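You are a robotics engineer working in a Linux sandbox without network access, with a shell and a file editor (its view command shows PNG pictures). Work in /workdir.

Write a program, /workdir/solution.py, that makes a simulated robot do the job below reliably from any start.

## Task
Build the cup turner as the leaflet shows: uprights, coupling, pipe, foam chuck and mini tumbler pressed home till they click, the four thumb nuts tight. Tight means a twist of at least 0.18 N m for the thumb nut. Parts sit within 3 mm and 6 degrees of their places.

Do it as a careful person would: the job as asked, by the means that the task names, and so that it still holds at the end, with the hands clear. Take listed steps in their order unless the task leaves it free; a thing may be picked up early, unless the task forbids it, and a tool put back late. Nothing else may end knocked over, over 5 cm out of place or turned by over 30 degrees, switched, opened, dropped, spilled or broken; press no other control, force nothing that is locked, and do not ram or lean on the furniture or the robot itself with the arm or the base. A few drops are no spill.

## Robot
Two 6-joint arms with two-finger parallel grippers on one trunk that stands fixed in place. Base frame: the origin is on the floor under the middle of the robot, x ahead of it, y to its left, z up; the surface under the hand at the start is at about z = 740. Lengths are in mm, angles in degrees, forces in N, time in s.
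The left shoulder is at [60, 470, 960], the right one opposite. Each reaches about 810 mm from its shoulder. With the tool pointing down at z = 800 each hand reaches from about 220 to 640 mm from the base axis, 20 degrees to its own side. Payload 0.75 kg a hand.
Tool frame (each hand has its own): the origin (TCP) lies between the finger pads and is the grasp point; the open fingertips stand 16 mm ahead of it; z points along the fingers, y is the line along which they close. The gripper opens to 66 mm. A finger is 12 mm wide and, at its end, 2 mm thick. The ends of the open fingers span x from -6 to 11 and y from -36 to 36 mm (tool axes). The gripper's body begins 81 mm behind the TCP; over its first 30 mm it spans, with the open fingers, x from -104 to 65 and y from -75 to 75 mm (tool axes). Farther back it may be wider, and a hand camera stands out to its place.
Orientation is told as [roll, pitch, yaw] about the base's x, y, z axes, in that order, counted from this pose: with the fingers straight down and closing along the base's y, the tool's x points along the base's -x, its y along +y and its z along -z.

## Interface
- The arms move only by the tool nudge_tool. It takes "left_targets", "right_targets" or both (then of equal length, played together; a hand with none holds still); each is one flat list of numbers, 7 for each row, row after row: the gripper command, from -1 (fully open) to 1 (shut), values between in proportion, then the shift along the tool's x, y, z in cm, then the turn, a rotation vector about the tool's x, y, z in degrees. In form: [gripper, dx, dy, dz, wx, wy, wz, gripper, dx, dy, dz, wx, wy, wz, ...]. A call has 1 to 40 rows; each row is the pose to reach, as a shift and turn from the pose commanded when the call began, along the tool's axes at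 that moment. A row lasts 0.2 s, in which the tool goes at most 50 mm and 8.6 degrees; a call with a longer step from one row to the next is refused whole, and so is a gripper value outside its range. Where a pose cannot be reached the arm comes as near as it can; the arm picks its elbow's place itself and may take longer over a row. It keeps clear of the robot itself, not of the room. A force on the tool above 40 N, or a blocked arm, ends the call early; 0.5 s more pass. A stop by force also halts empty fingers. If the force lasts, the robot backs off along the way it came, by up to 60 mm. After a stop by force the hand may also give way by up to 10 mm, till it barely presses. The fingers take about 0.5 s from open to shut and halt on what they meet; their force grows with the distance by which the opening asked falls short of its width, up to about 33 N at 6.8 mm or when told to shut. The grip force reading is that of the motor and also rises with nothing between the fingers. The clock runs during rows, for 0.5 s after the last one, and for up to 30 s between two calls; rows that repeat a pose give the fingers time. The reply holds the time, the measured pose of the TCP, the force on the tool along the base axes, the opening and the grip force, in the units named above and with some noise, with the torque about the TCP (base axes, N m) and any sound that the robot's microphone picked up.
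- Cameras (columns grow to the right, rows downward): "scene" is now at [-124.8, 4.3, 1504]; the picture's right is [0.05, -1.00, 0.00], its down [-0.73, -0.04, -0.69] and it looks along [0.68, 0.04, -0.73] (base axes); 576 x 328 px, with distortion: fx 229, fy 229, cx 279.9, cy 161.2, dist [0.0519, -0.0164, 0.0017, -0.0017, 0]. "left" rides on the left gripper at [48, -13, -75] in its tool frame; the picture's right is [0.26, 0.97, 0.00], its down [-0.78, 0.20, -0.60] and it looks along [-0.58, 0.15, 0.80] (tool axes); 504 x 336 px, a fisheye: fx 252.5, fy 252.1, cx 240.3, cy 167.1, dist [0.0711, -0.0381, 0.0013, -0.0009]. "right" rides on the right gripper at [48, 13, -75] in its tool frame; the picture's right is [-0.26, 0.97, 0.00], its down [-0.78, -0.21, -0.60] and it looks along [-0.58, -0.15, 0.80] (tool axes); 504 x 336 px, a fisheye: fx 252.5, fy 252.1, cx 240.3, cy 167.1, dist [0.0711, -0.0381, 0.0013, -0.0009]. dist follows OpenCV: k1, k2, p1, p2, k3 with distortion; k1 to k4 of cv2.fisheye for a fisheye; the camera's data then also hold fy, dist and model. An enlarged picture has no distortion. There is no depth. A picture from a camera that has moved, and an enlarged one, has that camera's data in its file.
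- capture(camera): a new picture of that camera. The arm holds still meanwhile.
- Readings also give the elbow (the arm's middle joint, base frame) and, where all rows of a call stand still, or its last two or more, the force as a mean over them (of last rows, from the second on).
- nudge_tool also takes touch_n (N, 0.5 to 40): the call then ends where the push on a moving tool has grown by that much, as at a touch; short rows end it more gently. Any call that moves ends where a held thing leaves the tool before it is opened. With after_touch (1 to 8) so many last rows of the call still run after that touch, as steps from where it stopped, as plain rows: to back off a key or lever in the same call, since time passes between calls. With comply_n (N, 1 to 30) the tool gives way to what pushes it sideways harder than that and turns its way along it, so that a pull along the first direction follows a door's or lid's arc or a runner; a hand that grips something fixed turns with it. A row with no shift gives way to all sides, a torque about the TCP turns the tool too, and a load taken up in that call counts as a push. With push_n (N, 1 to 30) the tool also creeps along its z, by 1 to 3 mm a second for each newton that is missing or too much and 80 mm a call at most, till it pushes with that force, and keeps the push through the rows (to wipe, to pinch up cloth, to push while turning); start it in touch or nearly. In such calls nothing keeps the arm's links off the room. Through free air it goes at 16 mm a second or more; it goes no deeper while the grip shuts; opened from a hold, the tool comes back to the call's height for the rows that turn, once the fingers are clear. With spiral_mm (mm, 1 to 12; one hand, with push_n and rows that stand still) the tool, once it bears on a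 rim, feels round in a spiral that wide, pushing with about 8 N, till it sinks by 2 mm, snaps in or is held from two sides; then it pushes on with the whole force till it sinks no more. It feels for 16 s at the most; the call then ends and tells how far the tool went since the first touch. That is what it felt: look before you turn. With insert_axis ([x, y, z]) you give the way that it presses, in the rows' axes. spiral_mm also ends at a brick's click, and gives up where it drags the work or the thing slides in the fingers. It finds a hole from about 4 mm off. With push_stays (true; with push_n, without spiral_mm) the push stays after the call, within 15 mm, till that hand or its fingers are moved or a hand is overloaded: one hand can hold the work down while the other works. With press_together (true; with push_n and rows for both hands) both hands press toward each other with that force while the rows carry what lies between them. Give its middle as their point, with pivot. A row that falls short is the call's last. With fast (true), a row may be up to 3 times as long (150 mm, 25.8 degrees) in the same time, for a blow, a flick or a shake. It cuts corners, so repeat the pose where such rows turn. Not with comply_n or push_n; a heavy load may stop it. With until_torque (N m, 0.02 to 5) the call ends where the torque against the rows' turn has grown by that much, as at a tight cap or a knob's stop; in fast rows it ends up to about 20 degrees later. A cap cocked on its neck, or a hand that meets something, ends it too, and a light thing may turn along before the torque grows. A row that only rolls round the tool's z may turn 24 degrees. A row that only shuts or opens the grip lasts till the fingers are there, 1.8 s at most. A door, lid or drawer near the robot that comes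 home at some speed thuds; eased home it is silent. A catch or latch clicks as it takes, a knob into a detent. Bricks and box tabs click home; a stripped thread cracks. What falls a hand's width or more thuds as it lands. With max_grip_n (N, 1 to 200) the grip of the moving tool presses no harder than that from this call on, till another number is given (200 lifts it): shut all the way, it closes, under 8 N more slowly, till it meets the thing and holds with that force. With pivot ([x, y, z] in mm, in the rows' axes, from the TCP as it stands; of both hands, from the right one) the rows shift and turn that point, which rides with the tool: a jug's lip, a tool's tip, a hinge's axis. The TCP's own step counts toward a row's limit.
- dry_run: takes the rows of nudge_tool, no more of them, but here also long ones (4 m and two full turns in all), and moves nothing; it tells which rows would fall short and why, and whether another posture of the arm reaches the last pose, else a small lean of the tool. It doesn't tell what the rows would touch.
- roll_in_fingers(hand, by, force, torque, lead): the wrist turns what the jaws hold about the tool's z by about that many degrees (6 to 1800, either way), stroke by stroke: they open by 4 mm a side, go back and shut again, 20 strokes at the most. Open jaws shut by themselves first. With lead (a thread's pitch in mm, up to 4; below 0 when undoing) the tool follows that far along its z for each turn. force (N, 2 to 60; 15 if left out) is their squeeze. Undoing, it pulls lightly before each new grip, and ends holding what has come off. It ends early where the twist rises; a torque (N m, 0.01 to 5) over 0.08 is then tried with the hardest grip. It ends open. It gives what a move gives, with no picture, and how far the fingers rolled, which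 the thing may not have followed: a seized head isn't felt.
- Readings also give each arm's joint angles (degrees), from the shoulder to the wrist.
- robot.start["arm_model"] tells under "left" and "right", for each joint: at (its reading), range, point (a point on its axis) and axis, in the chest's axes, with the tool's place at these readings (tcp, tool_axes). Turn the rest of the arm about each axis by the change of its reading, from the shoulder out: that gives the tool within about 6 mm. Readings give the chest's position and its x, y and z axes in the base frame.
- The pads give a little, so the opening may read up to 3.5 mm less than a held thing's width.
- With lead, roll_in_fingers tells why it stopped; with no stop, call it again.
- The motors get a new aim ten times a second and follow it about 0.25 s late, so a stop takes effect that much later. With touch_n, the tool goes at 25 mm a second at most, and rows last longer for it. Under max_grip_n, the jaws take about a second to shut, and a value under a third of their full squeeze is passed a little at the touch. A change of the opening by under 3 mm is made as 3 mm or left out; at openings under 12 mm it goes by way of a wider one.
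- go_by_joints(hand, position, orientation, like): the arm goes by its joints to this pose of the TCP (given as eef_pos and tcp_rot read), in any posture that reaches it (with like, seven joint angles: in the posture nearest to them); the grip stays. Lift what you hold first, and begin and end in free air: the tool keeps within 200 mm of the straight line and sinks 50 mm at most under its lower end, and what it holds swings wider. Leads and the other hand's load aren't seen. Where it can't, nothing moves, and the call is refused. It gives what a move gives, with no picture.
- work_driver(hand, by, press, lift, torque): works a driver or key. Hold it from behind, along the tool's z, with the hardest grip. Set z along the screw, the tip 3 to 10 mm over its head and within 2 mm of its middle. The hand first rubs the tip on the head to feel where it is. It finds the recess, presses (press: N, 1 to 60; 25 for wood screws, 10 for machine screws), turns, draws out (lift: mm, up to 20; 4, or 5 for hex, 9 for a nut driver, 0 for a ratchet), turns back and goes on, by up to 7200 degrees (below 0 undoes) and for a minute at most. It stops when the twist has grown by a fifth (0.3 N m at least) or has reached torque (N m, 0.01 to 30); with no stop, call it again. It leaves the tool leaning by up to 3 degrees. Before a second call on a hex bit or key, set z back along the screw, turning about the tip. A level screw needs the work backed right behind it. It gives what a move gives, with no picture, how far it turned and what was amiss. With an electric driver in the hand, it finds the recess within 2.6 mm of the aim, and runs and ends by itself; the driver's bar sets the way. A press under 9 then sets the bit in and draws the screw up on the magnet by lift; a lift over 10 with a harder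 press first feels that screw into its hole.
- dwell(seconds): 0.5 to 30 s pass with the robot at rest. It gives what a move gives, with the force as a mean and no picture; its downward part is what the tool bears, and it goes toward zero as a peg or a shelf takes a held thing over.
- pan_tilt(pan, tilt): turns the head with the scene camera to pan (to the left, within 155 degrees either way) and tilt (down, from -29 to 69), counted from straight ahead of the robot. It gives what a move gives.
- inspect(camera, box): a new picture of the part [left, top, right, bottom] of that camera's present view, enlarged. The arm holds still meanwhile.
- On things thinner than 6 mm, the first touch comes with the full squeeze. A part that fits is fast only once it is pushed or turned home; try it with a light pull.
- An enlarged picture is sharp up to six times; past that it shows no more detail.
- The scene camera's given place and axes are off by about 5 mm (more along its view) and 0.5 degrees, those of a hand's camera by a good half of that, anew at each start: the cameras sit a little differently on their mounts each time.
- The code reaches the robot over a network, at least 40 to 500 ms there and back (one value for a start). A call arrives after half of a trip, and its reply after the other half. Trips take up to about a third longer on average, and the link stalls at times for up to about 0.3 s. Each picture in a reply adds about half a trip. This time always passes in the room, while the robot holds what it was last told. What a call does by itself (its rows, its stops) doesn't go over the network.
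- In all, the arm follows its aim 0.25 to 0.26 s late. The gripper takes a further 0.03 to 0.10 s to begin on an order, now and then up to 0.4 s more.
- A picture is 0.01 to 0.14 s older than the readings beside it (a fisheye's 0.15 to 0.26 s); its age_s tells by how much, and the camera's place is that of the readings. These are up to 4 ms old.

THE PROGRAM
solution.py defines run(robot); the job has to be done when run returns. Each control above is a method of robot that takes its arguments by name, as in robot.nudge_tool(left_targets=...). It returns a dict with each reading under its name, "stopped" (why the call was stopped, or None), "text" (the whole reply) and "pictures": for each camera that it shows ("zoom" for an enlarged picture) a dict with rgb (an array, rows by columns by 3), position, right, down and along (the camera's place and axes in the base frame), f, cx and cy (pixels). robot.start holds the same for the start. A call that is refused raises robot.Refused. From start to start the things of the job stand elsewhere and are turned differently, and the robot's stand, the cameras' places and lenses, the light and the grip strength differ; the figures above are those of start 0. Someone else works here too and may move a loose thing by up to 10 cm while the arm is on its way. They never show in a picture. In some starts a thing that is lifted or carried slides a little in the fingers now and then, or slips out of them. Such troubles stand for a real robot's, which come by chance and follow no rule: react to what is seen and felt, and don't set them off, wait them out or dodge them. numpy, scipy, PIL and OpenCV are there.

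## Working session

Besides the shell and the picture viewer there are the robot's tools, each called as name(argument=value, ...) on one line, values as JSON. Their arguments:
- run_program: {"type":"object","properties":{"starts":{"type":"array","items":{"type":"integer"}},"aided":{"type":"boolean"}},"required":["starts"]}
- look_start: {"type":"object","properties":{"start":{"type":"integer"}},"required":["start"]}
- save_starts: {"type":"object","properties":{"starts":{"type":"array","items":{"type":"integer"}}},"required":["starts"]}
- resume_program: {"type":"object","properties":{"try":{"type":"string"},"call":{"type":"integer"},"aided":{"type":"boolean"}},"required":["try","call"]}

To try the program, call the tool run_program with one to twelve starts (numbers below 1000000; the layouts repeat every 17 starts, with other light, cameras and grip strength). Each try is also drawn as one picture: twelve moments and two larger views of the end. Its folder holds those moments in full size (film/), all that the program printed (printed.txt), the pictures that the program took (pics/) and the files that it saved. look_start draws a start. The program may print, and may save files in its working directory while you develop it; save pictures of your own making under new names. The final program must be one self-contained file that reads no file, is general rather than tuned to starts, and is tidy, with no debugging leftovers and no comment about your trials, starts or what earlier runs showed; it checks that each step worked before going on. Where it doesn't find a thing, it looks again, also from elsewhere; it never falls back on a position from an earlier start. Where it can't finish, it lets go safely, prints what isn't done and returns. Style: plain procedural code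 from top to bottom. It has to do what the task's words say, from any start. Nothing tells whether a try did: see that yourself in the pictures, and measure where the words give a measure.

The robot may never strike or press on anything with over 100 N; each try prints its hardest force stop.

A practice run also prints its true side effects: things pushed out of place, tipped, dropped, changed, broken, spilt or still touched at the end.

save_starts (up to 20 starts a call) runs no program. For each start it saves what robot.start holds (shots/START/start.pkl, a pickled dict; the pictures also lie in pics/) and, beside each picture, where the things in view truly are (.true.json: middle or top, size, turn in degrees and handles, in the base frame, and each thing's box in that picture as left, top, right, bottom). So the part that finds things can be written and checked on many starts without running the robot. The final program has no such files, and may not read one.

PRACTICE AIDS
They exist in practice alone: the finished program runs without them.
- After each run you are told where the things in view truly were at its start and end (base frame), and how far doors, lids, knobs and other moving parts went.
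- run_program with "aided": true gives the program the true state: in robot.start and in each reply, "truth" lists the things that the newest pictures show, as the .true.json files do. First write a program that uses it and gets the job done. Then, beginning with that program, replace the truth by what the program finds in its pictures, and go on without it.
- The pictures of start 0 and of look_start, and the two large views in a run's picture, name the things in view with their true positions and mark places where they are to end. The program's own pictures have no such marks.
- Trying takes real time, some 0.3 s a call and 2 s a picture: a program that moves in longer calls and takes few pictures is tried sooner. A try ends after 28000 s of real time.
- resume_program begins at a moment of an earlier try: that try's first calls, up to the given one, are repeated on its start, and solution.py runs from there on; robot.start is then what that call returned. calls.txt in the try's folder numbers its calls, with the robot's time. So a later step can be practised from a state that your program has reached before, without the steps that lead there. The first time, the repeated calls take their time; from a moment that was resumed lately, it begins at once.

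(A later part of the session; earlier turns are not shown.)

```bash
cd /workdir; cat src/d_vision.py src/e_arms.py
```

```text
# ---------------------------------------------------------------- fitting models to pictures

def camera_pose(picture):
    axes = np.array([picture["right"], picture["down"], picture["along"]], float).T
    return pose(Rotation.from_matrix(axes).as_matrix(), picture["position"])


def prepare(picture, camera):
    """A view: an enlarged picture with its slopes and thinned edges. The soft rims of shadows are played down."""
    smooth = cv2.GaussianBlur(picture["rgb"].astype(np.float32), (0, 0), 1.1)
    level = smooth - 0.8 * cv2.GaussianBlur(smooth, (0, 0), 3.0)
    scale = 1 / (8 * np.sqrt(120 * (cv2.blur(cv2.blur(smooth.mean(2), (21, 21)), (21, 21)) + 20)))[..., None]
    gx, gy = cv2.Sobel(level, -1, 1, 0) * scale, cv2.Sobel(level, -1, 0, 1) * scale
    xx, xy, yy = (cv2.GaussianBlur((a * b).sum(2), (0, 0), 0.7) for a, b in ((gx, gx), (gx, gy), (gy, gy)))
    strength = np.sqrt(np.hypot(xx - yy, 2 * xy))
    grain = max(float(np.median(np.sqrt(xx + yy))), 0.0015)
    twice = np.arctan2(2 * xy, xx - yy)
    u, v = np.meshgrid(np.arange(level.shape[1], dtype=np.float32), np.arange(level.shape[0], dtype=np.float32))
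    du, dv = np.cos(twice / 2), np.sin(twice / 2)
    ridge = np.all([strength >= cv2.remap(strength, u + s * du, v + s * dv, cv2.INTER_LINEAR) for s in SIDES], 0)
    weight = ridge * strength ** 2 / (strength ** 2 + (3 * grain) ** 2)
    return dict(rgb=smooth, f=picture["f"], centre=np.array([picture["cx"], picture["cy"]]), camera=camera,
                size=np.array(level.shape[1::-1]), slopes=(gx, gy), grain=grain, blurred={}, covers=(),
                edges=np.dstack([weight * np.cos(twice), weight * np.sin(twice)]).astype(np.float32))


def project(view, points):
    local = apply(inverse(view["camera"]), points)
    return local[..., :2] / np.maximum(local[..., 2:], 1) * view["f"] + view["centre"]


def in_picture(view, pixels):
    return np.all((pixels > 3) & (pixels < view["size"] - 4), -1)


def sample(image, pixels):
    pixels = pixels.astype(np.float32)
    return cv2.remap(image, pixels[..., 0], pixels[..., 1], cv2.INTER_LINEAR, borderMode=cv2.BORDER_REPLICATE)


def visible_edges(view, model, T, limit=800):
    """Indices of the model's edge points that show when it has pose T; the view's covers are (model, pose, fringe)."""
    eye = view["camera"][:3, 3]
    way = apply(inverse(T), eye) - model["points"]
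    outline = (way * model["left"]).sum(1) * (way * model["right"]).sum(1) < 0
    k = np.flatnonzero(model["sharp"] | outline)
    k = k[in_picture(view, project(view, apply(T, model["points"][k])))]
    k = k[np.linspace(0, len(k) - 1, min(len(k), limit)).astype(int)]
    for cover, place, fringe in [*view["covers"], (model, T, -0.3)]:
        k = k[~hidden_by(cover, place, apply(T, model["points"][k]), eye, fringe)]
    return k


def edge_normals(view, model, T, k):
    """Edge points, their pixels, the edges' normals there and the share of the picture's edges that each stands for."""
    points = apply(T, model["points"][k])
    pixels = project(view, points)
    along = project(view, points + model["along"][k] @ T[:3, :3].T) - pixels
    length = norm(along) * model["length"][k]
    return points, pixels, unit(along)[:, ::-1] * [1, -1], length / length.sum()


def nearest_edges(view, pixels, normals, spread):
    """For each pixel, how far along its normal the likeliest edge of the picture lies, and how clear that is."""
    steps = np.arange(-np.ceil(2.5 * spread) - 1, np.ceil(2.5 * spread) + 1.1)
    line = pixels[:, None] + steps[:, None] * normals[:, None]
    gx, gy = (sum(sample(g, line + side * normals[:, None, ::-1] * [1, -1]) for side in (-2, 0, 2)) / 3 for g in view["slopes"])
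    nx, ny = normals.T[:, :, None, None].astype(np.float32)
    across, lengthwise = norm(gx * nx + gy * ny), norm(gx * ny - gy * nx)
    before, here, after = across[:, :-2], across[:, 1:-1], across[:, 2:]
    place = steps[1:-1] + np.clip(0.5 * (before - after) / np.minimum(before + after - 2 * here, -1e-9), -0.5, 0.5)
    strength = np.maximum(here - 2 * lengthwise[:, 1:-1], 0) * (here >= before) * (here > after)
    appeal = np.sqrt(strength) * np.exp(-0.5 * (place / spread) ** 2)
    best = np.arange(len(pixels)), appeal.argmax(1)
    return place[best], strength[best] ** 2 / (strength[best] ** 2 + (2.5 * view["grain"]) ** 2)


def pixel_rates(view, points, normals, pivot):
    """How far edge points move along their normals in the picture for each component of a step."""
    local = apply(inverse(view["camera"]), points)
    depth = local[:, 2:]
    rate = np.c_[normals, -(normals * local[:, :2]).sum(1, keepdims=True) / depth] * view["f"] / depth
    rate = rate @ view["camera"][:3, :3].T
    return np.c_[rate, np.radians(np.cross(points - pivot, rate))]


def doubt_of(shifts, turns, axes=np.eye(4)):
    """The covariance of a step, from its spreads along and about a frame's axes."""
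    R = np.kron(np.eye(2), axes[:3, :3])
    return R @ np.diag(np.r_[np.ones(3) * shifts, np.ones(3) * turns] ** 2) @ R.T


def edge_evidence(view, model, T, k, spread):
    """For the edge points k: their rates, their gaps to the picture's edges, how clear those are, and their shares."""
    points, pixels, normals, share = edge_normals(view, model, T, k)
    return pixel_rates(view, points, normals, apply(T, model["middle"])), *nearest_edges(view, pixels, normals, spread), share


def refine(views, model, guess, doubt, start=None, spreads=(5, 3, 2, 1.3, 1, 1)):
    """Fits the model's edges in one view or more. doubt is the covariance of a step from the guess, about the model's middle."""
    T = guess if start is None else start
    prior = np.linalg.inv(doubt)
    for n, spread in enumerate(spreads):
        if n % 3 == 0:
            shown = [(view, k) for view in views for k in [visible_edges(view, model, T)] if len(k) >= 12]
        if not shown:
            return dict(pose=guess, score=0.0, doubt=doubt, surprise=0.0)
        rates, gap, clarity, share = (np.concatenate(column) for column in zip(*[edge_evidence(view, model, T, k, spread) for view, k in shown]))
        so_far, step = step_between(guess, T, model["middle"]), np.zeros(6)
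        for _ in range(3):
            weight = 60 * share * clarity / (1 + ((gap - rates @ step) / (0.6 * spread)) ** 2) ** 2 / (0.6 * spread) ** 2
            evidence = rates.T @ (rates * weight[:, None])
            step = np.linalg.solve(evidence + prior, rates.T @ (weight * gap) - prior @ so_far)
        T = moved(T, apply(T, model["middle"]), step)
    agreement = clarity * np.exp(-0.5 * ((gap - rates @ step) / 0.9) ** 2)
    return dict(pose=T, score=float(share @ agreement) / len(shown), doubt=np.linalg.inv(evidence + prior),
                surprise=float((so_far + step) @ prior @ (so_far + step)))


def best_shifts(view, model, T, reach, count=2, blur=2.0):
    """Scores and poses near T, shifted across the line of sight by up to reach mm, at which the edges agree best."""
    k = visible_edges(view, model, T, 220)
    if len(k) < 12:
        return []
    _, pixels, normals, share = edge_normals(view, model, T, k)
    if blur not in view["blurred"]:
        view["blurred"][blur] = cv2.GaussianBlur(view["edges"], (0, 0), blur)[::2, ::2] * blur * 2.5
    per_mm = view["f"] / apply(inverse(view["camera"]) @ T, model["middle"])[2]
    half = int(np.clip(reach * per_mm / 2, 1, 70)) + 1
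    field = np.pad(view["blurred"][blur], ((half, half), (half, half), (0, 0)))
    windows = np.lib.stride_tricks.sliding_window_view(field, (2 * half + 1, 2 * half + 1), (0, 1))
    u, v = np.round(pixels / 2).astype(int).T
    twice = np.c_[normals[:, 0] ** 2 - normals[:, 1] ** 2, 2 * normals[:, 0] * normals[:, 1]]
    score = np.tensordot((twice * share[:, None]).astype(np.float32), windows[v, u], 2)
    rows, columns = np.nonzero(score >= cv2.dilate(score, np.ones((5, 5), np.uint8)))
    best = np.argsort(-score[rows, columns])[:count]
    return [(score[row, column], shift(view["camera"][:3, :2] @ [column - half, row - half] * 2 / per_mm) @ T)
            for row, column in zip(rows[best], columns[best])]


# ---------------------------------------------------------------- the arms

SHOULDERS = {"left": np.array([60.0, 470, 960]), "right": np.array([60.0, -470, 960])}
UPPER_ARM, FOREARM, HAND = np.array([60.0, 0, 300]), 300.0, 199.8
JOINT_LOW, JOINT_HIGH = np.array([-130, -80, 24, -140, 16, -164]), np.array([130, 63, 165, 140, 119, 164])
STIFFNESS = np.array([2.5, 6, 8, 1.4, 2, 0.27])                  # N m for a degree
JOINT_SCATTER = np.array([0.08, 0.15, 0.12, 0.1, 0.12, 0.12])
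FLANGE, DOWN = spin(Y, 90), np.diag([-1.0, 1, -1])


def arm_poses(hand, q):
    """The tool's pose, the elbow and the wrist for one set of joint angles or many."""
    R = spin(Z, q[..., 0]) @ spin(Y, q[..., 1])
    elbow = SHOULDERS[hand] + R @ UPPER_ARM
    R = R @ spin(Y, q[..., 2] - 90)
    wrist = elbow + FOREARM * R[..., 0]
    R = R @ spin(X, q[..., 3]) @ spin(Y, q[..., 4]) @ spin(X, q[..., 5]) @ FLANGE
    return pose(R, wrist + HAND * R[..., 2]), elbow, wrist


def joints_for(hand, T):
    """Joint angles for one tool pose or many; beyond reach the arm is stretched toward it."""
    x, y, z = (T[..., :3, 3] - HAND * T[..., :3, 2] - SHOULDERS[hand]).T
    out, upper = np.hypot(x, y), norm(UPPER_ARM)
    span = np.hypot(out, z)
    rise = np.arctan2(z, out) + np.arccos(np.clip((upper ** 2 + span ** 2 - FOREARM ** 2) / (2 * upper * span), -1, 1))
    waist = np.degrees(np.arctan2(y, x))
    shoulder = np.degrees(np.arctan2(UPPER_ARM[2], UPPER_ARM[0]) - rise)
    dip = np.degrees(np.arctan2(upper * np.sin(rise) - z, out - upper * np.cos(rise)))
    M = spin(Y, -dip) @ spin(Z, -waist) @ T[..., :3, :3] @ FLANGE.T
    wrist = np.degrees([np.arctan2(M[..., 1, 0], -M[..., 2, 0]), np.arccos(np.clip(M[..., 0, 0], -1, 1)),
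                        np.arctan2(M[..., 0, 1], M[..., 0, 2])])
    return np.stack([waist, shoulder, dip - shoulder + 90, *wrist], -1)


def joint_room(q):
    """Degrees left to the nearest joint limit."""
    return np.minimum(q - JOINT_LOW, JOINT_HIGH - q).min(-1)


def friction_band(hand, q):
    """A joint comes to rest in a band beside its aim: the band's middle and half its width."""
    T, elbow, wrist = arm_poses(hand, q)
    lever = 0.83 * elbow + 1.02 * wrist + 0.4 * T[..., :3, 3] - 2.25 * SHOULDERS[hand]
    load = 9.81e-3 * (lever * spin(Z, q[..., 0])[..., 0]).sum(-1)[..., None] * np.eye(6)[1]
    return [0, 0.23, 0.34, 0, 0, 0] + 0.142 * load, arms[hand]["friction"] + 0.099 * load


def read_pose(reply, hand):
    return pose(Rotation.from_euler("xyz", reply[hand + "_tcp_rot"], degrees=True).as_matrix() @ DOWN, reply[hand + "_eef_pos"])


def joints(hand):
    """The true joint angles: the readings and their calibrated offsets."""
    return arms[hand]["read"] + arms[hand]["offsets"]


def tool_pose(hand):
    return arm_poses(hand, joints(hand))[0]


def take_readings(reply):
    world["clicks"] += any(line.startswith("heard") and ("snap" in line or "click" in line) for line in reply["text"].splitlines())
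    for hand, arm in arms.items():
        arm.update(read=joints_for(hand, read_pose(reply, hand)), opening=reply[hand + "_gripper_width"],
                   squeeze=reply[hand + "_grip_force"],
                   force=np.array(reply.get(hand + "_mean force", reply[hand + "_force"])))
        if arm["held"]:
            put(arm["held"], tool_pose(hand) @ arm["held"]["in hand"])
    return reply


def resting_aim(hand, q):
    """The aim at which the joints stay at q and press on nothing."""
    return q - arms[hand]["offsets"] - friction_band(hand, q)[0]


def forget_aim(hand):
    """After the robot has moved by itself, its aim is taken to lie in the middle of the friction band."""
    arms[hand].update(aim=resting_aim(hand, joints(hand)), trust=0.0)


def send(aims, **options):
    """Runs rows of joint aims for one hand or both. The last aim of the shorter list is held."""
    count = max(len(rows) for rows in aims.values())
    aims = {hand: np.vstack([arms[hand]["aim"], rows] + [rows[-1]] * (count - len(rows))) for hand, rows in aims.items()}
    tools = [arm_poses(hand, rows)[0] for hand, rows in aims.items()]
    steps = np.array([to_vector(inverse(T[:-1]) @ T[1:]) for T in tools])
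    splits = np.maximum(norm(steps[..., :3]) / 47, norm(steps[..., 3:]) / 8.2).max(0).astype(int) + 1
    places = np.concatenate([k + np.arange(1, n + 1) / n for k, n in enumerate(splits)])
    for chunk in np.array_split(places, np.ceil(len(places) / 40)):
        targets = {}
        for hand, rows in aims.items():
            q = np.array([np.interp(chunk, np.arange(count + 1), column) for column in rows.T]).T
            v = to_vector(inverse(arm_poses(hand, arms[hand]["aim"])[0]) @ arm_poses(hand, q)[0])
            targets[hand + "_targets"] = np.c_[np.full(len(q), arms[hand]["grip"]), v[:, :3] / 10, v[:, 3:]].ravel().tolist()
            arms[hand]["aim"] = q[-1]
        reply = take_readings(world["robot"].nudge_tool(**targets, **options))
        if reply["stopped"]:
            for hand in aims:
                forget_aim(hand)
            raise Setback(f"the move was stopped: {reply['stopped']}")
    return reply


def paced(hand, path, speed):
    """Rows along a path of joint angles, at up to speed mm/s and gentle at both ends."""
    T = arm_poses(hand, path)[0]
    steps = to_vector(inverse(T[:-1]) @ T[1:])
    turns = np.maximum(norm(steps[:, 3:]), 0.7 * np.abs(np.diff(path, axis=0)).max(1))
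    rows = np.r_[0, np.cumsum(np.maximum(norm(steps[:, :3]) / (0.2 * speed), turns / min(7.5, speed / 12)) + 1e-6)]
    weights = np.r_[0.5, np.ones(int(rows[-1])), 0.5] if rows[-1] > 0.5 else np.ones(1)
    return np.array([np.interp(np.cumsum(weights) / weights.sum() * rows[-1], rows, column) for column in path.T]).T


def aims_for(hand, rows):
    """Aims that lead each joint through its friction to the wanted angles."""
    steps = np.diff(np.vstack([joints(hand), rows]), axis=0)
    way = np.sign(steps) * (np.abs(steps) > 0.035 / len(rows))
    return resting_aim(hand, rows) + way * friction_band(hand, rows)[1], way[-1]


def follow(hand, path, speed, free=True):
    """Moves along a path of joint angles. In free air it learns from where the joints end."""
    arm, rows = arms[hand], paced(hand, path, speed)
    aims, way = aims_for(hand, rows)
    send({hand: np.vstack([aims, aims[-1], resting_aim(hand, rows[-1])])})
    if free:
        miss = joints(hand) - rows[-1]
        arm["aim"] = arm["aim"] + miss * (1 - 0.7 * arm["trust"])
        arm["friction"] = np.clip(arm["friction"] - 0.12 * arm["trust"] * way * np.clip(miss, -0.3, 0.3), 0.03, 0.8)
        arm["trust"] = min(arm["trust"] + 0.5, 1)


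def straight_line(hand, start, end):
    step = step_between(start, end, np.zeros(3))
    shares = np.linspace(0, 1, int(max(norm(step[:3]) / 8, norm(step[3:]) / 3)) + 2)
    return joints_for(hand, moved(start, start[:3, 3], shares[:, None] * step))


def glide(hand, target, speed=100, free=True):
    path = straight_line(hand, tool_pose(hand), target)
    if joint_room(path).min() < min(-7, joint_room(path[0]) - 1) or np.abs(np.diff(path, axis=0)).max() > 25:
        raise Setback("the arm can't go there in a straight line")
    follow(hand, path, speed, free)


def joint_rates(hand, point):
    """The step of a point of the tool for a degree of each joint, as columns."""
    T = arm_poses(hand, joints(hand) + 0.01 * np.r_[np.zeros((1, 6)), np.eye(6)])[0]
    return np.array([step_between(T[0], turned, point) for turned in T[1:]]).T / 0.01


def settle(hand, target, point, way, across=0.5, along=1.2):
    """Brings a point of the tool to its place within tolerances across and along a way.
    Every joint that moves adds an error of its own, so the last corrections use as few joints as will do."""
    weights = np.diag([1 / across] * 3 + [1 / 1.0] * 3)
    weights[:3, :3] -= np.outer(way, way) * (1 / across - 1 / along)
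    for attempt in range(9):
        miss = step_between(tool_pose(hand), target, point)
        if norm(weights @ miss) < 1 + 0.1 * attempt:
            return
        if norm(miss[:3]) > 5 or norm(miss[3:]) > 3:
            if attempt > 1:
                raise Setback("something is in the hand's way")
            glide(hand, target, 70)
            continue
        rates, choices = weights @ joint_rates(hand, point), []
        for used in list(itertools.product((0, 1), repeat=6))[1:]:
            change = np.linalg.solve((rates * used).T @ (rates * used) + np.eye(6), (rates * used).T @ weights @ miss)
            choices.append((np.hypot(norm(weights @ miss - rates @ change), np.linalg.norm(rates * used * JOINT_SCATTER)), change))
        follow(hand, joints(hand) + np.outer([0, 1], min(choices, key=lambda choice: choice[0])[1]), 60)


def push_aim(hand, point, force):
    """The aim at which a point of the tool pushes with a force from where it is."""
    torque = np.degrees(joint_rates(hand, point)[:3].T @ force) / 1000
    slack = friction_band(hand, joints(hand))[1] * np.clip(torque / STIFFNESS / 0.2, -1, 1)
    return resting_aim(hand, joints(hand)) + torque / STIFFNESS + slack


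def relax(hand):
    send({hand: [resting_aim(hand, joints(hand))] * 2})


def set_opening(hand, opening, **options):
    """Opens the fingers to a width; 0 shuts them with their whole force."""
    arms[hand]["grip"] = float(np.clip(1 - opening / 33, -1, 1))
    send({hand: [arms[hand]["aim"]] * 2}, **options)
```

```bash
cd /workdir; cat src/f_paths.py src/g_look.py
```

```text
# ---------------------------------------------------------------- keeping clear

def gripper_balls():
    """Balls that fill the gripper: x, y, z, radius, and how far y follows the opening."""
    balls = []
    for back, s, k in itertools.product((1.3, 4, 8, 13, 19, 26, 34, 44, 56, 70), SIDES, (-1, 0, 1)):
        radius = 1.2 + 0.16 * back
        balls.append((FINGER_X + k * (3.7 + 0.2 * back), s * (0.1 + 0.1 * back + radius), FINGER_TIP - back, radius, s / 2))
    balls += [(x, y, -86, 16, 0) for x in (-9, 15) for y in np.linspace(-63, 63, 7)]
    balls += [(x, y, z, 18, 0) for x in (-97, -72, -47) for y in (-11, 11) for z in (-101, -123)]
    balls += [(50, y, -80, 18, 0) for y in (-13, 13)] + [(-8, 0, -115, 38, 0), (0, 0, -160, 40, 0), (0, 0, -200, 42, 0)]
    return np.array(balls)


GRIPPER = gripper_balls()
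FINGER_BALLS = GRIPPER[:, 4] != 0


def spread_points(points, count):
    """Some of the points, as far apart as can be."""
    chosen, gaps = [], norm(points - points.mean(0)) + 1e3
    for _ in range(count):
        chosen.append(points[gaps.argmax()])
        gaps = np.minimum(gaps, norm(points - chosen[-1]))
    return np.array(chosen)


SKINS = {kind: spread_points(np.r_[model["points"], model["hull"]], 70) for kind, model in MODELS.items()}


def gripper_points(opening):
    return GRIPPER[:, :3] + np.outer(GRIPPER[:, 4], Y) * opening


def arm_balls(hand, q, opening, held=None):
    """Centres and radii of balls for the gripper, the forearm and what is held, for rows of joint angles."""
    T, elbow, wrist = arm_poses(hand, q)
    load = apply(held["in hand"], SKINS[held["kind"]]) if held else np.zeros((0, 3))
    forearm = wrist[:, None] + np.linspace(0.15, 1, 7)[:, None] * (elbow - wrist)[:, None]
    return (np.concatenate([apply(T, gripper_points(opening)), forearm, apply(T, load)], 1),
            np.r_[GRIPPER[:, 3], np.full(7, 40), np.zeros(len(load))])


def standing_things(*but):
    """The things whose places are known and that no hand holds."""
    left_out = [*but, *(arm["held"] for arm in arms.values())]
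    return [thing for thing in world["things"] if thing["pose"] is not None and not any(thing is other for other in left_out)]


def middle_of(thing):
    return apply(thing["pose"], MODELS[thing["kind"]]["middle"])


def gaps(centres, radii, things, horizon=25, room=True):
    """How far each ball is from the things and, with room, from the table and the wall, up to a horizon."""
    radii = np.broadcast_to(radii, centres.shape[:-1])
    gap = np.minimum(np.minimum(centres[..., 2] - world["table"], world["wall"] - centres[..., 1]) - radii + 1e3 * (not room), horizon)
    for thing in things:
        model = MODELS[thing["kind"]]
        local = apply(inverse(thing["pose"]), centres)
        near = (np.abs(local - model["middle"]) - (model["high"] - model["middle"])).max(-1) < radii + horizon
        if near.any():
            gap[near] = np.minimum(gap[near], distance(model, local[near]) - radii[near])
    return gap


def other(hand):
    return HANDS[hand == "left"]


def arm_gaps(hand, q, opening, things, held=None, horizon=25, beside=None):
    """The gaps of an arm's balls, for rows of joint angles. beside is the other arm's posture, if not its present one."""
    centres, radii = arm_balls(hand, q, opening, held)
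    gap = gaps(centres, radii, things, horizon)
    posture = joints(other(hand)) if beside is None else beside
    (others,), their_radii = arm_balls(other(hand), posture[None], arms[other(hand)]["opening"])
    for centre, radius in zip(others[their_radii > 6], their_radii[their_radii > 6]):
        if norm(centres[:, 0] - centre).min() < 620:
            gap = np.minimum(gap, norm(centres - centre) - radii - radius)
    return gap


def raised(hand, q, height):
    """Joint angles like q, with the tool at some height at least, and drawn in as far as that needs."""
    T, _, wrist = arm_poses(hand, q)
    lift = max(height - T[2, 3], 0) * Z
    arm = wrist + lift - SHOULDERS[hand]
    surplus = max(norm(arm[:2]) - np.sqrt(max(595 ** 2 - arm[2] ** 2, 0)), 0)
    return np.clip(joints_for(hand, shift(lift - surplus * unit(arm * [1, 1, 0])) @ T), JOINT_LOW, JOINT_HIGH)


def through(corners):
    legs = [np.linspace(a, b, int(np.abs((b - a) * [1, 1, 1, 0.4, 0.4, 0.25]).max() / 1.2) + 2)[1:] for a, b in itertools.pairwise(corners)]
    return np.vstack([corners[0], *legs])


def travel(hand, target, margin=18):
    """Goes to a pose by the shortest of some routes that keeps clear of everything."""
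    arm, here, there = arms[hand], joints(hand), joints_for(hand, target)
    routes = [[here, there]]
    for height in np.arange(min(tool_pose(hand)[2, 3], target[2, 3]) + 35, 1130, 45):
        up, down = raised(hand, here, height), raised(hand, there, height)
        routes += [[here, up, there], [here, down, there], [here, up, down, there]]
    paths = sorted((through(route) for route in routes), key=lambda path: len(paced(hand, path, 230)))
    best = (-np.inf, None)
    for path in paths:
        gap = arm_gaps(hand, path, arm["opening"], standing_things(), arm["held"], margin + 5)
        covered = np.r_[0, np.cumsum(norm(np.diff(arm_poses(hand, path)[0][:, :3, 3], axis=0)))][:, None]
        wanted = np.minimum(gap[0].min() + 0.2 * covered, gap[-1].min() + 0.2 * (covered[-1] - covered))
        best = max(best, ((gap - np.minimum(wanted, margin)).min(), path), key=lambda entry: entry[0])
        if best[0] > -0.5:
            break
    if best[0] < -0.6 * margin:
        raise Setback("no clear way was found")
    follow(hand, best[1], 230)


def park(hand):
    """Draws a hand back to where it hides nothing."""
    target = pose(DOWN, [220, 0.85 * SHOULDERS[hand][1], 1100])
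    if norm(tool_pose(hand)[:3, 3] - target[:3, 3]) > 40:
        travel(hand, target)


def leaning_tools(leans=(0, 15, 30, 45), rolls=range(0, 360, 30)):
    """Orientations of a tool that points down or leans to any side."""
    tilts = [spin([np.cos(a), np.sin(a), 0], lean) for lean in leans for a in np.radians(range(0, 360, 45) if lean else [0])]
    return pose(np.array([tilt @ spin(Z, roll) @ DOWN for tilt in tilts for roll in rolls]))


def viewpoints(hand, point, away, margin=35):
    """Clear tool poses, and their joint angles, from which the hand's camera sees a point above its fingers."""
    eye = arms[hand]["mount"]
    T = shift(point) @ leaning_tools() @ shift(-apply(eye, away * unit(np.array([0, -0.22, 1]))))
    q = joints_for(hand, T)
    keep = joint_room(q) > 4
    T, q = T[keep], q[keep]
    keep = arm_gaps(hand, q, arms[hand]["opening"], standing_things(), arms[hand]["held"], margin + 1).min(1, initial=99) > margin
    return T[keep], q[keep]


# ---------------------------------------------------------------- finding things

# Colours against the table's: log red / green, log blue / green and log brightness, as middle and spread.
WOOD, PLAIN = ((0.28, -0.23, -0.2), (0.13, 0.13, 0.5)), (0.11, 0.06)
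COLOURS = {
    "leaflet": ((*PLAIN, 0.3), (0.06, 0.06, 0.15)), "base": ((0.2, -0.14, 0.1), (0.08, 0.11, 0.3)),
    "left tray": ((0.09, 0.1, -0.55), (0.05, 0.05, 0.22)), "right tray": ((0.09, 0.1, -0.55), (0.05, 0.05, 0.22)),
    "motor upright": WOOD, "pipe upright": WOOD, "motor clamp": WOOD, "pipe clamp": WOOD,
    "cord peg": ((0.33, 0.03, -0.75), (0.14, 0.09, 0.35)), "drip pan": ((-0.26, 0.55, -0.4), (0.17, 0.2, 0.5)),
    "motor": ((0.09, 0.01, -0.4), (0.05, 0.06, 0.45)), "washer": ((*PLAIN, 0.1), (0.05, 0.05, 0.3)),
    "thumb nut": ((0.85, 0.08, -0.4), (0.33, 0.16, 0.5)), "coupling": ((0.33, -0.35, -0.55), (0.13, 0.22, 0.4)),
    "pipe": ((*PLAIN, 0.2), (0.05, 0.05, 0.25)), "foam chuck": ((-0.22, -0.68, -0.3), (0.17, 0.25, 0.5)),
    "tumbler": ((0.5, 0.31, -0.1), (0.26, 0.16, 0.45)), "table": ((0, 0, -0.1), (0.05, 0.06, 0.4)),
}


def shades(rgb):
    level = np.log(rgb + 8)
    return np.stack([level[..., 0] - level[..., 1], level[..., 2] - level[..., 1], level.mean(-1)], -1)


def likeness(view, kind):
    """How much each pixel has the colour of a kind of thing."""
    middle, spread = COLOURS[kind]
    return np.exp(-0.5 * norm((shades(view["rgb"]) - world["table shade"][view["name"]] - middle) / spread) ** 3 / 1.7).astype(np.float32)


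def snap(camera, points):
    """A view of the part of a camera's picture that holds the points."""
    lens = world["lenses"][camera]
    eye = world["scene"] if camera == "scene" else tool_pose(camera) @ arms[camera]["mount"]
    local = apply(inverse(eye), points)
    angle = np.radians(np.minimum(angle_between(local, Z), 60))[:, None]
    pixels = unit(local[:, :2]) * lens["f"] * (np.tan(angle) if camera == "scene" else angle * (1 + 0.05 * angle ** 2))
    size = np.array(lens["rgb"].shape[1::-1])
    low, high = (np.clip(corner + [lens["cx"], lens["cy"]], 0, size) for corner in (pixels.min(0), pixels.max(0)))
    shape = size / size[1] if camera == "scene" else np.ones(2)
    half = shape * np.clip(((high - low) / shape).max() / 2 + 3, size[1] / 11, size[1] / 2)
    centre = np.clip((low + high) / 2, half, size - half)
    reply = world["robot"].inspect(camera=camera, box=[int(v) for v in np.r_[centre - half, centre + half]])
    return dict(prepare(reply["pictures"]["zoom"], eye), name=camera)


def around(point, radius):
    return point + radius * np.r_[np.eye(3), -np.eye(3)]


def outline_of(model, T, slack):
    return np.vstack([around(point, slack) for point in apply(T, model["corners"])])


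def aimed_at(view, *targets):
    """The view with what may stand between the camera and its targets: the grippers and the other things."""
    covers = []
    for hand in HANDS:
        if hand == view["name"] or in_view(view, PALM, tool_pose(hand)) or in_view(view, FINGERS[0], tool_pose(hand)):
            covers += [(fingers(arms[hand]["opening"]), tool_pose(hand), 0.8)] + [(PALM, tool_pose(hand), 3)] * (hand != view["name"])
    for thing in world["things"]:
        if thing["pose"] is not None and not any(thing is target for target in targets) and in_view(view, MODELS[thing["kind"]], thing["pose"]):
            covers.append((MODELS[thing["kind"]], thing["pose"], -0.9))
    return dict(view, covers=covers)


def in_view(view, model, T):
    pixels = project(view, apply(T, model["corners"]))
    return np.all(pixels.max(0) > 0) and np.all(pixels.min(0) < view["size"])


def shade_around(view, thing):
    """The table's shades in a ring round a thing."""
    ring = apply(thing["pose"], np.c_[arc((0, 0), 1, 0, 357, 120) * (MODELS[thing["kind"]]["high"][:2] * 1.2 + 30), np.zeros(120)])
    for model, place, _ in aimed_at(view)["covers"]:
        ring = ring[~hidden_by(model, place, ring, view["camera"][:3, 3], 2)]
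    pixels = project(view, ring)
    column, row = pixels[in_picture(view, pixels)].astype(int).T
    return shades(view["rgb"][row, column])


def silhouette(view, model, T):
    mask = np.zeros(view["size"][::-1], np.uint8)
    pixels = np.clip(project(view, apply(T, model["hull"])), -3000, 3000)
    return cv2.fillConvexPoly(mask, cv2.convexHull(np.round(pixels).astype(np.int32)), 1)


def fit_near(views, model, T, doubt):
    """The best fit of a model that is within its doubt of pose T."""
    reach, middle, starts = 2.5 * np.sqrt(np.linalg.eigvalsh(doubt[:3, :3])[-1]), apply(T, model["middle"]), [T]
    for view in views:
        steps = np.random.default_rng(0).multivariate_normal(np.zeros(6), doubt, 12)
        sight = middle - view["camera"][:3, 3]
        steps[:, :3] = np.outer(steps[:, :3] @ unit(sight), unit(sight))
        change = (np.radians(norm(steps[:, 3:])) + norm(steps[:, :3]) / norm(sight)).mean() * model["radius"] * view["f"] / norm(sight)
        tries = [T, *moved(T, middle, np.stack([steps, -steps])[:, :int(change / 1.5)].reshape(-1, 6))] if change > 3 else [T]
        hits = [hit for guess in tries for hit in best_shifts(view, model, guess, reach, blur=2.5)]
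        starts += [start for _, start in sorted(hits, key=lambda hit: -hit[0])[:4 // len(views)]]
    best = max((refine(views, model, T, doubt, start) for start in starts), key=merit)
    return max(best, refine(views, model, T, doubt, best["pose"], (6, 5, 4, 3, 2, 1.3, 1, 1)), key=merit)


def merit(fit):
    return fit["score"] - 0.004 * fit["surprise"]


def mounted():
    return [thing for thing in world["things"] if "on base" in thing]


def model_of(thing):
    """A thing's model; that of the base takes in all that is on it."""
    if thing["kind"] != "base":
        return MODELS[thing["kind"]]
    return group([(MODELS["base"], np.eye(4))] + [(MODELS[part["kind"]], part["on base"]) for part in mounted()])


def put(thing, T):
    """Notes where a thing is, or with None that this is not known."""
    thing["pose"] = T
    for part in mounted() if thing["kind"] == "base" else []:
        part["pose"] = None if T is None else T @ part["on base"]


def rest_orientations(kind, step, rests):
    """The ways a kind of thing can lie, at headings some degrees apart."""
    found = []
    for up in rests:
        turns = SYMMETRY.get(kind, 1) if up[:2] == (0, 0) else 1
        headings = np.arange(-30, 31, step) if kind == "leaflet" else np.arange(0, 360 / turns, step) if turns < ROUND else [0]
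        found += [turn(Z, a) @ aligning(np.array(up, float), Z) for a in headings]
    return found


def let_down(kind, T, way):
    """Pose T, slid along a way till the thing lies on the table, a tray or the base."""
    supports = [thing for thing in standing_things() if thing["kind"] in ("base", *TRAYS) and kind not in ("base", "leaflet", *TRAYS)]
    skin = apply(T, SKINS[kind])
    offsets = np.outer(world["table"] + np.arange(30, -0.1, -0.5) - apply(T, MODELS[kind]["hull"])[:, 2].min(), way / way[2])
    touching = gaps(skin + offsets[:, None], 0, supports, 2).min(1) < 0.1
    return shift(offsets[touching.argmax() if touching.any() else -1]) @ T


def search(view, thing, spot, reach, tint):
    """The best fit of a thing lying in any way near a spot. tint tells which pixels may belong to it."""
    kind, model, view = thing["kind"], model_of(thing), aimed_at(view, thing)
    per_mm = view["f"] / apply(inverse(view["camera"]), spot)[2]
    tinted = dict(view, edges=view["edges"] * cv2.dilate(tint, np.ones((7, 7)))[..., None], blurred={}, covers=())
    step, blur = np.clip(600 / model["radius"], 5, 15), max(2, round(0.035 * model["radius"] * per_mm))
    hits = []
    for R in rest_orientations(kind, step, RESTS[kind]):
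        T = let_down(kind, shift(spot) @ R @ shift(-MODELS[kind]["middle"]), unit(spot - view["camera"][:3, 3]))
        hits += best_shifts(tinted, model, T, reach, 1, blur)
    fits = []
    for _, T in sorted(hits, key=lambda hit: -hit[0])[:12]:
        T = let_down(kind, T, unit(apply(T, MODELS[kind]["middle"]) - view["camera"][:3, 3]))
        tilt = np.clip(400 / model["radius"] - 2, 0.3, 12)
        fit = refine([view], model, T, doubt_of((8, 8, 3), (tilt, tilt, step)), None, (7, 5, 4, 3, 2, 1.5, 1, 1))
        inside = tint[silhouette(view, model, fit["pose"]) > 0]
        fits.append(dict(fit, score=fit["score"] * min(1, 0.5 + 1.5 * inside.sum() / (inside.size + 1))))
    return max(fits, key=merit, default=dict(score=0, surprise=0))


def unexplained(view, thing):
    """Which pixels have a thing's colour and belong to nothing else."""
    tint = likeness(view, thing["kind"])
    for known in standing_things(thing):
        if known["kind"] not in TRAYS:
            mask = cv2.dilate(silhouette(view, MODELS[known["kind"]], known["pose"]), np.ones((3, 3)))
            tint[mask > 0] *= 0.5 if known["kind"] == "base" and thing["kind"] not in TRAYS else 0
    return tint


def table_views():
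    return [snap("scene", np.array([(x, y + s * 270, world["table"]) for x in (world["front"] + 20, world["front"] + 560) for s in SIDES])) for y in (440, 0, -440)]


def colour_spots(views, thing):
    """Places on the table where a thing's colour gathers, the likeliest first."""
    model, cell = MODELS[thing["kind"]], 3.0
    grid = np.stack(np.meshgrid(np.arange(world["front"], 1150 if thing["kind"] == "leaflet" else world["front"] + 520, cell), np.arange(-750, world["wall"], cell),
                                [world["table"] + (model["middle"][2] if len(RESTS[thing["kind"]]) == 1 else 15)], indexing="ij"), -1)[:, :, 0]
    tint = np.zeros(grid.shape[:2], np.float32)
    for view in views:
        pixels = project(view, grid)
        tint = np.maximum(tint, sample(unexplained(view, thing), pixels) * in_picture(view, pixels))
    width = 0.4 * model["radius"] / cell
    tint = cv2.GaussianBlur(tint, (0, 0), width) - 0.7 * cv2.GaussianBlur(tint, (0, 0), 3 * width)
    peaks = (tint >= cv2.dilate(tint, np.ones((2 * int(width) + 7,) * 2))) & (tint > 0.25 * tint.max())
    return grid[peaks][np.argsort(-tint[peaks])]


def find(thing, views):
    """Looks over the whole table for a thing, with the scene camera."""
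    put(thing, None)
    radius, best = MODELS[thing["kind"]]["radius"], dict(score=0, surprise=0)
    for spot in colour_spots(views, thing)[:6]:
        view = snap("scene", around(spot, radius + 30))
        best = max(best, search(view, thing, spot, 0.4 * radius + 15, unexplained(view, thing)), key=merit)
        if best["score"] > 0.55:
            break
    if best["score"] < 0.33:
        raise Setback(f"the {thing['kind']} was not found")
    put(thing, best["pose"])
    thing.update(doubt=best["doubt"] + doubt_of((3, 3, 2), 1), sure=False)
```

```bash
cd /workdir; cat src/h_survey.py src/i_grips.py
```

```text
# ---------------------------------------------------------------- survey and calibration

def new_thing(kind, place=None):
    world["things"].append(dict(kind=kind, pose=place, doubt=doubt_of(8, 3), sure=True))
    return world["things"][-1]


def the(kind):
    return next(thing for thing in world["things"] if thing["kind"] == kind)


def wake(robot):
    """Takes over the robot's data and draws both hands back."""
    pictures = robot.start["pictures"]
    world.update(robot=robot, lenses=pictures, table=740.0, front=200.0, wall=700.0, things=[], clicks=0)
    for hand in HANDS:
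        arms[hand] = dict(offsets=np.zeros(6), friction=np.array([0.14, 0.24, 0.42, 0.15, 0.2, 0.2]), grip=-1.0, held=None,
                          mount=inverse(read_pose(robot.start, hand)) @ camera_pose(pictures[hand]))
    take_readings(robot.start)
    for hand in HANDS:
        forget_aim(hand)
    for hand in HANDS:
        park(hand)
    take_readings(robot.pan_tilt(pan=0, tilt=50))
    world["scene"] = camera_pose(robot.capture(camera="scene")["pictures"]["scene"])


def survey_table():
    """Finds the table's colour and edges, the leaflet, the base and the trays."""
    views = table_views()
    shade = shades(views[1]["rgb"]).reshape(-1, 3)
    world["table shade"] = dict(scene=np.median(shade[shade[:, 0] < np.percentile(shade[:, 0], 35)], 0))
    grid = np.stack(np.meshgrid(np.arange(150, 600, 2.0), np.arange(-200, 200, 4.0), [world["table"]], indexing="ij"), -1)[:, :, 0]
    pixels = project(views[1], grid)
    bare = (sample(likeness(views[1], "table"), pixels) * in_picture(views[1], pixels)).mean(1)
    world["front"] = grid[np.argmax(cv2.blur(bare, (1, 9)) > 0.5 * bare.max()), 0, 0]
    find(new_thing("base"), views)
    find(new_thing("leaflet"), [snap("scene", around(np.array([800, 100, world["table"] + 100]), 450))])
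    trays = [new_thing(kind) for kind in TRAYS]
    for tray, view in zip(trays, views[::2]):
        find(tray, [view])
        if heading(tray["pose"]) > 0:
            tray["pose"] = tray["pose"] @ turn(Z, 180)
    world["wall"] = middle_of(trays[0])[1] + 340


LANDMARKS = ("base", *TRAYS)
SPREADS = np.r_[([0.8] * 3 + [2.5] * 3 + [2.5] * 3 + [0.3] * 3) * 2, [6] * 3, [0.5] * 3, [20, 20, 5] * 3, 1]


def adopt(x, given):
    """Takes x as the errors in what was given: joint readings, cameras' places, landmarks' places and the table's height."""
    for k, hand in enumerate(HANDS):
        arms[hand].update(offsets=x[12 * k:12 * k + 6], mount=given[hand] @ from_vector(x[12 * k + 6:12 * k + 12]))
    world.update(scene=given["scene"] @ from_vector(x[24:30]), table=given["table"] + x[-1])
    for kind, step in zip(LANDMARKS, x[30:39].reshape(3, 3)):
        the(kind)["pose"] = shift(*(given[kind][:2, 3] + step[:2]), world["table"]) @ turn(Z, heading(given[kind]) + step[2])


def expected_pose(sighting):
    """Where the calibration puts what was sighted, in the frame of its view."""
    camera = sighting["view"]["name"]
    tool = None if camera == "scene" else arm_poses(camera, sighting["read"] + arms[camera]["offsets"])[0]
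    eye = world["scene"] if camera == "scene" else tool @ arms[camera]["mount"]
    return sighting["view"]["camera"] @ inverse(eye) @ (tool if sighting["kind"] == "fingers" else the(sighting["kind"])["pose"])


def measure(sighting, doubt):
    expected = expected_pose(sighting)
    fit = fit_near([sighting["view"]], sighting["model"], expected, doubt)
    floor = doubt_of(0.1, 0.1) if sighting["kind"] == "fingers" else doubt_of(0.4, 0.12 if sighting["kind"] == "base" else 0.3)
    evidence = np.linalg.inv(fit["doubt"] + floor) * np.clip((fit["score"] - 0.3) / 0.4, 0.001, 1) ** 3
    sighting.update(pose=fit["pose"], score=fit["score"], weight=np.linalg.cholesky(evidence).T)


def adjust(x, given, sightings):
    """The errors that explain the sightings best; sightings that disagree with the rest count less."""
    def misfits(x):
        adopt(x, given)
        return np.array([s["weight"] @ step_between(s["pose"], expected_pose(s), s["model"]["middle"]) for s in sightings])

    miss = misfits(x)
    rates = np.stack([misfits(x + 0.01 * nudge) - miss for nudge in np.diag(SPREADS)], -1).reshape(-1, len(x)) / 0.01
    for tolerance in (300, 100, 30, 15, 8, 5, 4, 4):
        weight = np.repeat(1 / (1 + (norm(miss) / tolerance) ** 2), 6)
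        x = x - SPREADS * np.linalg.solve(rates.T @ (rates * weight[:, None]) + np.eye(len(x)), rates.T @ (weight * miss.ravel()) + x / SPREADS)
        miss = misfits(x)
    return x


def calibrate():
    """Looks at the fingers, the base and the trays from postures that differ as much as possible, and solves for the errors."""
    given = dict(scene=world["scene"], table=world["table"], **{hand: arms[hand]["mount"] for hand in HANDS},
                 **{kind: the(kind)["pose"] for kind in LANDMARKS})
    x, sightings = np.zeros(len(SPREADS)), []
    for kind in LANDMARKS:
        view = snap("scene", outline_of(MODELS[kind], the(kind)["pose"], 10))
        sightings.append(dict(view=view, kind=kind, model=MODELS[kind]))
        measure(sightings[-1], doubt_of(8, 2))
    for hand in HANDS:
        postures, bare = [joints(hand)], []
        for kind, away in (("base", 330), ("base", 280), ("base", 330), ("base", 280), (hand + " tray", 380)):
            T, q = viewpoints(hand, middle_of(the(kind)), away, 70)
            novelty = norm((q[:, None] - postures) * [1, 1, 1, 1, 1, 0.3]).min(1) - 0.12 * np.abs(q - joints(hand)).max(1)
            travel(hand, T[np.argmax(novelty - 1e3 * (T[:, 2, 3] < world["table"] + 190))], 60)
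            postures.append(joints(hand))
            view = snap(hand, around(apply(tool_pose(hand) @ arms[hand]["mount"], 100 * Z), 80))
            sightings += [dict(view=view, read=arms[hand]["read"], kind="fingers", model=fingers(arms[hand]["opening"])),
                          dict(view=aimed_at(view, the(kind)), read=arms[hand]["read"], kind=kind, model=MODELS[kind])]
            measure(sightings[-2], doubt_of(4, 0.4))
            measure(sightings[-1], doubt_of(18, 3.5) if len(postures) < 4 else doubt_of(9, 1.5))
            x = adjust(x, given, sightings)
            bare.append(shade_around(view, the(kind)))
        world["table shade"][hand] = np.median(np.vstack(bare), 0)
        park(hand)
    for sighting in sightings:
        if sighting["kind"] != "fingers":
            measure(sighting, doubt_of(4, 1))
    adjust(x, given, sightings)
    for kind in LANDMARKS:
        the(kind)["doubt"] = doubt_of((1, 1, 0.3), (0.1, 0.1, 0.3))


def survey_parts():
    """Checks each part's place on its tray, and looks over the table for those that are not there."""
    missing = []
    for tray, stock in TRAYS.items():
        parts = [new_thing(kind, the(tray)["pose"] @ place) for kind, place in stock]
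        view = snap("scene", np.vstack([apply(part["pose"], MODELS[part["kind"]]["corners"]) for part in parts + [the(tray)]]))
        for part in parts:
            model = MODELS[part["kind"]]
            fit = fit_near([aimed_at(view, part)], model, part["pose"], doubt_of((2, 2, 0.5), (0.5, 0.5, 2)))
            tint = likeness(view, part["kind"])[silhouette(view, model, fit["pose"]) > 0].mean()
            part.update(pose=fit["pose"], doubt=fit["doubt"] + doubt_of((2, 2, 0.3), (0.5, 0.5, 1)))
            if fit["score"] + 0.3 * min(tint, 0.5) < 0.42 or part["kind"] == "thumb nut":
                missing.append(part)
    for part in missing:
        part["pose"] = None
    views = table_views()
    for part in missing:
        find(part, views)


# ---------------------------------------------------------------- choosing grips

STANDOFF = 45.0
LEEWAY = 0.6 + 0.25 * GRIPPER[:, 3]


def grips_at(point, closing, width, depth, best, spread=180, firm=True, cost=0.0, pad=FINGER_X):
    """Grips that close along an axis at a point, with the fingertips some depth past it. They come from the best
    direction or up to spread degrees beside it; only firm ones will do for fitting the part."""
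    grips = []
    for angle, side in itertools.product(range(-min(spread, 165), spread + 1, 15), SIDES):
        ahead = spin(closing, angle) @ best
        R = np.c_[np.cross(side * closing, ahead), side * closing, ahead]
        grips.append(dict(tool=pose(R, point - R @ [pad, 0, FINGER_TIP - depth]), width=width, firm=firm, cost=cost + abs(angle) / 60))
    return grips


def clamp_grips(half, height, beside):
    return (grips_at((0, 0, height - 5), X, 2 * half, 3, -Z, 60)
            + grips_at((0, beside, height / 2), X, 2 * half, 4, -Z, firm=False)
            + [grip for y in (beside, 42) for grip in grips_at((0, y, height / 2), Z, height, 4, -Y, 135, False)])


def upright_grips(half):
    return (grips_at((0, 0, 57), X, 2 * half, 3, -Z, 45) + grips_at((0, 28, 39), X, 2 * half, 4, -Y, firm=False)
            + grips_at((0, STUD_Y, AXIS_HEIGHT + 16), Y, 6, 5, -Z, 90, False, 1))


def rod_grips(radius, places, depth, spread=45, **options):
    return [grip for k, z in enumerate(places) for grip in grips_at((0, 0, z), Y, 2 * radius, depth, X, spread, cost=0.3 * k, **options)]


GRIPS = {
    "base": [grip for x, s, (beside, deep) in itertools.product((PIPE_X, MOTOR_X), SIDES, ((0, 11), (-4, 7), (4, 7)))
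             for grip in grips_at((x + beside, s * 47.7, BASE_TOP - deep), Y, 34.6, 0, -Z, 45, cost=abs(x) / 60 + abs(beside) / 2)]
            + grips_at((-150.7, 0, BASE_TOP - 10), X, 18.6, 2, -Z, 45, cost=3),
    "cord peg": grips_at((0, 0, 60), Y, 8, 8, -Z, 90) + grips_at((0, 0, 50), Y, 8, 2.5, X, 15, False, 1),
    "drip pan": grips_at((0, 0, 11), Y, 56, 2, -Z, 45) + grips_at((0, 0, 8), Y, 56, 2, Z, 45, False)
                + grips_at((42, 0, 9), Y, 56, 2, -X, 90, False),
    "motor upright": upright_grips(16),
    "pipe upright": upright_grips(10),
    "motor": grips_at((-14, 0, 11), Z, 22, 5, X, 45) + rod_grips(25, [11], 6, 180, firm=False),
    "motor clamp": clamp_grips(16, 36, 34),
    "pipe clamp": clamp_grips(10, 22, 24),
    "washer": grips_at((0, 0, 1.5), Y, 16.4, 3.5, -Z, 15) + grips_at((0, 0, 1.5), Y, 16.4, 0.3, -Z, 0, cost=2),
    "thumb nut": grips_at((0, 0, 12), Y, 27, 5, -Z, 0, pad=0) + grips_at((0, 0, 12), Y, 27, 3, -Z, firm=False)
                 + grips_at((0, 0, 12), X, 31, 3, -Z, firm=False, cost=1),
    "coupling": rod_grips(9, [13], 5) + rod_grips(7.55, [26], 5) + rod_grips(9, [12], 3, 180, firm=False),
    "pipe": rod_grips(10.7, [122, 140, 45], 6),
    "foam chuck": rod_grips(22, [22], 7) + rod_grips(22, [20], 5, 180, firm=False),
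    "tumbler": rod_grips(26, [55, 40], 7) + rod_grips(26, [62, 18], 5, 180, firm=False),
}


def symmetries(kind):
    count = SYMMETRY.get(kind, 1)
    turns = turn(Z, np.arange(count) * 360 / count)
    return np.r_[turns, turns @ turn(X, 180, MODELS[kind]["middle"])] if kind in ("cord peg", "washer") else turns


def open_width(grip):
    return min(grip["width"] + 14, 66)


def fits_part(kind, grip):
    """Whether the open gripper can come to a grip without meeting the part itself."""
    centres = apply(grip["tool"] @ shift(np.outer([0, 10, 20, 35], -Z)), gripper_points(open_width(grip)))
    return (distance(MODELS[kind], centres) - GRIPPER[:, 3] > 0.5 * LEEWAY).all()


GRIPS = {kind: [grip for grip in grips if fits_part(kind, grip)] for kind, grips in GRIPS.items()}


def tool_costs(hand, tools, openings, way_out, things, divide=None):
    """How awkward it is for a hand to come to each tool pose and leave by a way, or the reverse; infinite where it can't.
    Where two hands meet, each keeps to its side of y = divide."""
    costs = np.zeros(len(tools)) if divide is not None else (angle_between(tools[:, :3, 2], -Z) / 40) ** 2
    room, leeway = np.full(len(tools), 20.0), np.full(len(tools), 4.0)
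    checks = [(0, 0), (STANDOFF, 0), (0, 1), (10, 0), (25, 0), (0, 0.25), (0, 0.6)]
    k = np.arange(len(tools))
    for back, out in checks:
        if len(k):
            room[k] = np.minimum(room[k], joint_room(joints_for(hand, shift(out * way_out) @ tools[k] @ shift(0, 0, -back))))
            k = k[room[k] > 0]
    for back, out in checks:
        points = GRIPPER[:, :3] + GRIPPER[:, 4:] * Y * (openings[k, None, None] - 10 * bool(out))
        centres = apply(shift(out * way_out) @ tools[k] @ shift(0, 0, -back), points)
        gap = gaps(centres, GRIPPER[:, 3], things, 20)
        if divide is not None:
            gap = np.minimum(gap, np.sign(SHOULDERS[hand][1]) * (centres[..., 1] - divide) - GRIPPER[:, 3])
        leeway[k] = np.minimum(leeway[k], (gap / LEEWAY).min(1, initial=4))
        k = k[leeway[k] > 0.9]
    costs[k] += 4 / leeway[k] - 1 + 12 / (room[k] + 3)
    return np.where(np.isin(np.arange(len(tools)), k), costs, np.inf)


def grip_costs(hand, thing, grips, place):
    """For each grip, the least cost of it with the thing at a place, and the tool's pose for that."""
    tools = place["pose"] @ symmetries(thing["kind"]) @ np.array([grip["tool"] for grip in grips])[:, None]
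    openings = np.repeat([open_width(grip) - place.get("snug", 0) for grip in grips], tools.shape[1])
    flat = tools.reshape(-1, 4, 4)
    costs = tool_costs(hand, flat, openings, place["way out"], standing_things(thing), place.get("divide"))
    costs = (costs + np.abs(joints_for(hand, flat) - joints(hand)).max(1) / 300).reshape(tools.shape[:2])
    return costs.min(1) + [grip["cost"] / 2 for grip in grips], tools[np.arange(len(grips)), costs.argmin(1)]


def free_spots(thing):
    """Level places on the table or the base with room for a thing: for both hands, for each, and some more of each sort."""
    base, size = the("base"), np.sort(MODELS[thing["kind"]]["high"] - MODELS[thing["kind"]]["low"])[-1] / 2
    grid = np.array(list(itertools.product(np.arange(world["front"] + size + 20, 700, 12), np.arange(-500, 600, 12), [world["table"]])))
    if size < 20:
        grid = np.r_[grid, apply(base["pose"], list(itertools.product(range(-100, 150, 8), (-52, 52), [BASE_TOP])))]
    things = standing_things(thing)
    ring = np.c_[arc((0, 0), size + 2, 0, 330, 12), np.full(12, 6.0)]
    grid = grid[gaps(grid[:, None] + np.r_[ring, ring * [0.5, 0.5, 1]], 0, things, 10).min(1) > 3]
    heights = np.array([30, 60, 100, 140.0])
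    room = gaps(grid[:, None] + heights[:, None] * Z, 0.5 * heights + 5, things, 20).min(1)
    reaches = np.array([norm((grid - SHOULDERS[hand])[:, :2]) for hand in HANDS]).T
    spots = []
    for limits in ((540, 660), (430, 2000), (2000, 430), (560, 560), (680, 540)) * 3 * bool(len(grid)):
        crowding = np.sum([norm(grid - spot) < 30 for spot in spots], 0)
        spots.append(grid[np.argmin(np.maximum(reaches - limits, 0).max(1) - 2 * room + 1e3 * crowding + 0.02 * reaches.sum(1))])
    return spots


def stopovers(thing):
    """Places where a thing can change grips, in lots of rising effort: in the air between the hands, or set down."""
    kind, model = thing["kind"], MODELS[thing["kind"]]
    meeting = np.array([340, 0, world["table"] + 230])
    if kind in ("cord peg", "pipe"):
        yield [dict(pose=shift(meeting) @ turn(X, a) @ shift(-model["middle"]), divide=0, cost=0, **{"way out": 10 * Z}) for a in (90, -90)]
    spots = free_spots(thing)
    for rests, some in ((RESTS[kind][:1], spots[:5]), (RESTS[kind][1:], spots[:3]), (RESTS[kind][:1], spots[5:])):
        lot = []
        for spot, R in itertools.product(some, rest_orientations(kind, 30, rests)):
            low = apply(R, model["hull"] - model["middle"])[:, 2].min()
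            lot.append(dict(pose=shift(spot - low * Z) @ R @ shift(-model["middle"]), cost=1, **{"way out": 25 * Z}))
        yield lot


def plan(thing, seat):
    """The next leg of the best way to bring a thing to its seat: a hand, its grip, and the place and tool pose
    at which that hand takes the thing or, if it holds it already, to which it brings it."""
    holder = next((hand for hand in HANDS if arms[hand]["held"] is thing), None)
    grips = GRIPS[thing["kind"]] + ([dict(thing["grip"], tool=inverse(thing["in hand"]))] if holder else [])
    unfit = np.where([grip["firm"] for grip in grips], 0, np.inf)
    here = thing.get("stopover") or dict(pose=thing["pose"], **{"way out": 25 * Z})
    places, costs, tools = [], [], []
    for lot in itertools.chain([[here, seat]], stopovers(thing)):
        for place in lot:
            options = [grip_costs(hand, thing, grips, place) for hand in HANDS]
            places.append(place), costs.append([option[0] for option in options]), tools.append([option[1] for option in options])
        reach = np.array(costs)
        bring = np.full(reach.shape, np.inf)
        bring[1] = reach[1] + unfit + np.where([hand in seat["hands"] for hand in HANDS], 0, np.inf)[:, None]
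        for _ in range(4):
            take = (reach + bring.min(0))[..., :len(GRIPS[thing["kind"]])]
            for k, place in enumerate(places[2:], 2):
                onward = take[k].min(1)
                bring[k] = reach[k] + 6 + place["cost"] + (onward[::-1, None] if "divide" in place else onward.min())
        if holder and "divide" not in here:
            h = HANDS.index(holder)
            k = bring[:, h, -1].argmin()
            if np.isfinite(bring[k, h, -1]):
                return holder, grips[-1], places[k], tools[k][h][-1]
        else:
            take[0, [hand == holder for hand in HANDS]] = np.inf
            h, g = np.unravel_index(take[0].argmin(), take[0].shape)
            if np.isfinite(take[0, h, g]):
                return HANDS[h], grips[g], here, tools[0][h][g]
    raise Setback(f"no grip on the {thing['kind']} leads to its place")
```

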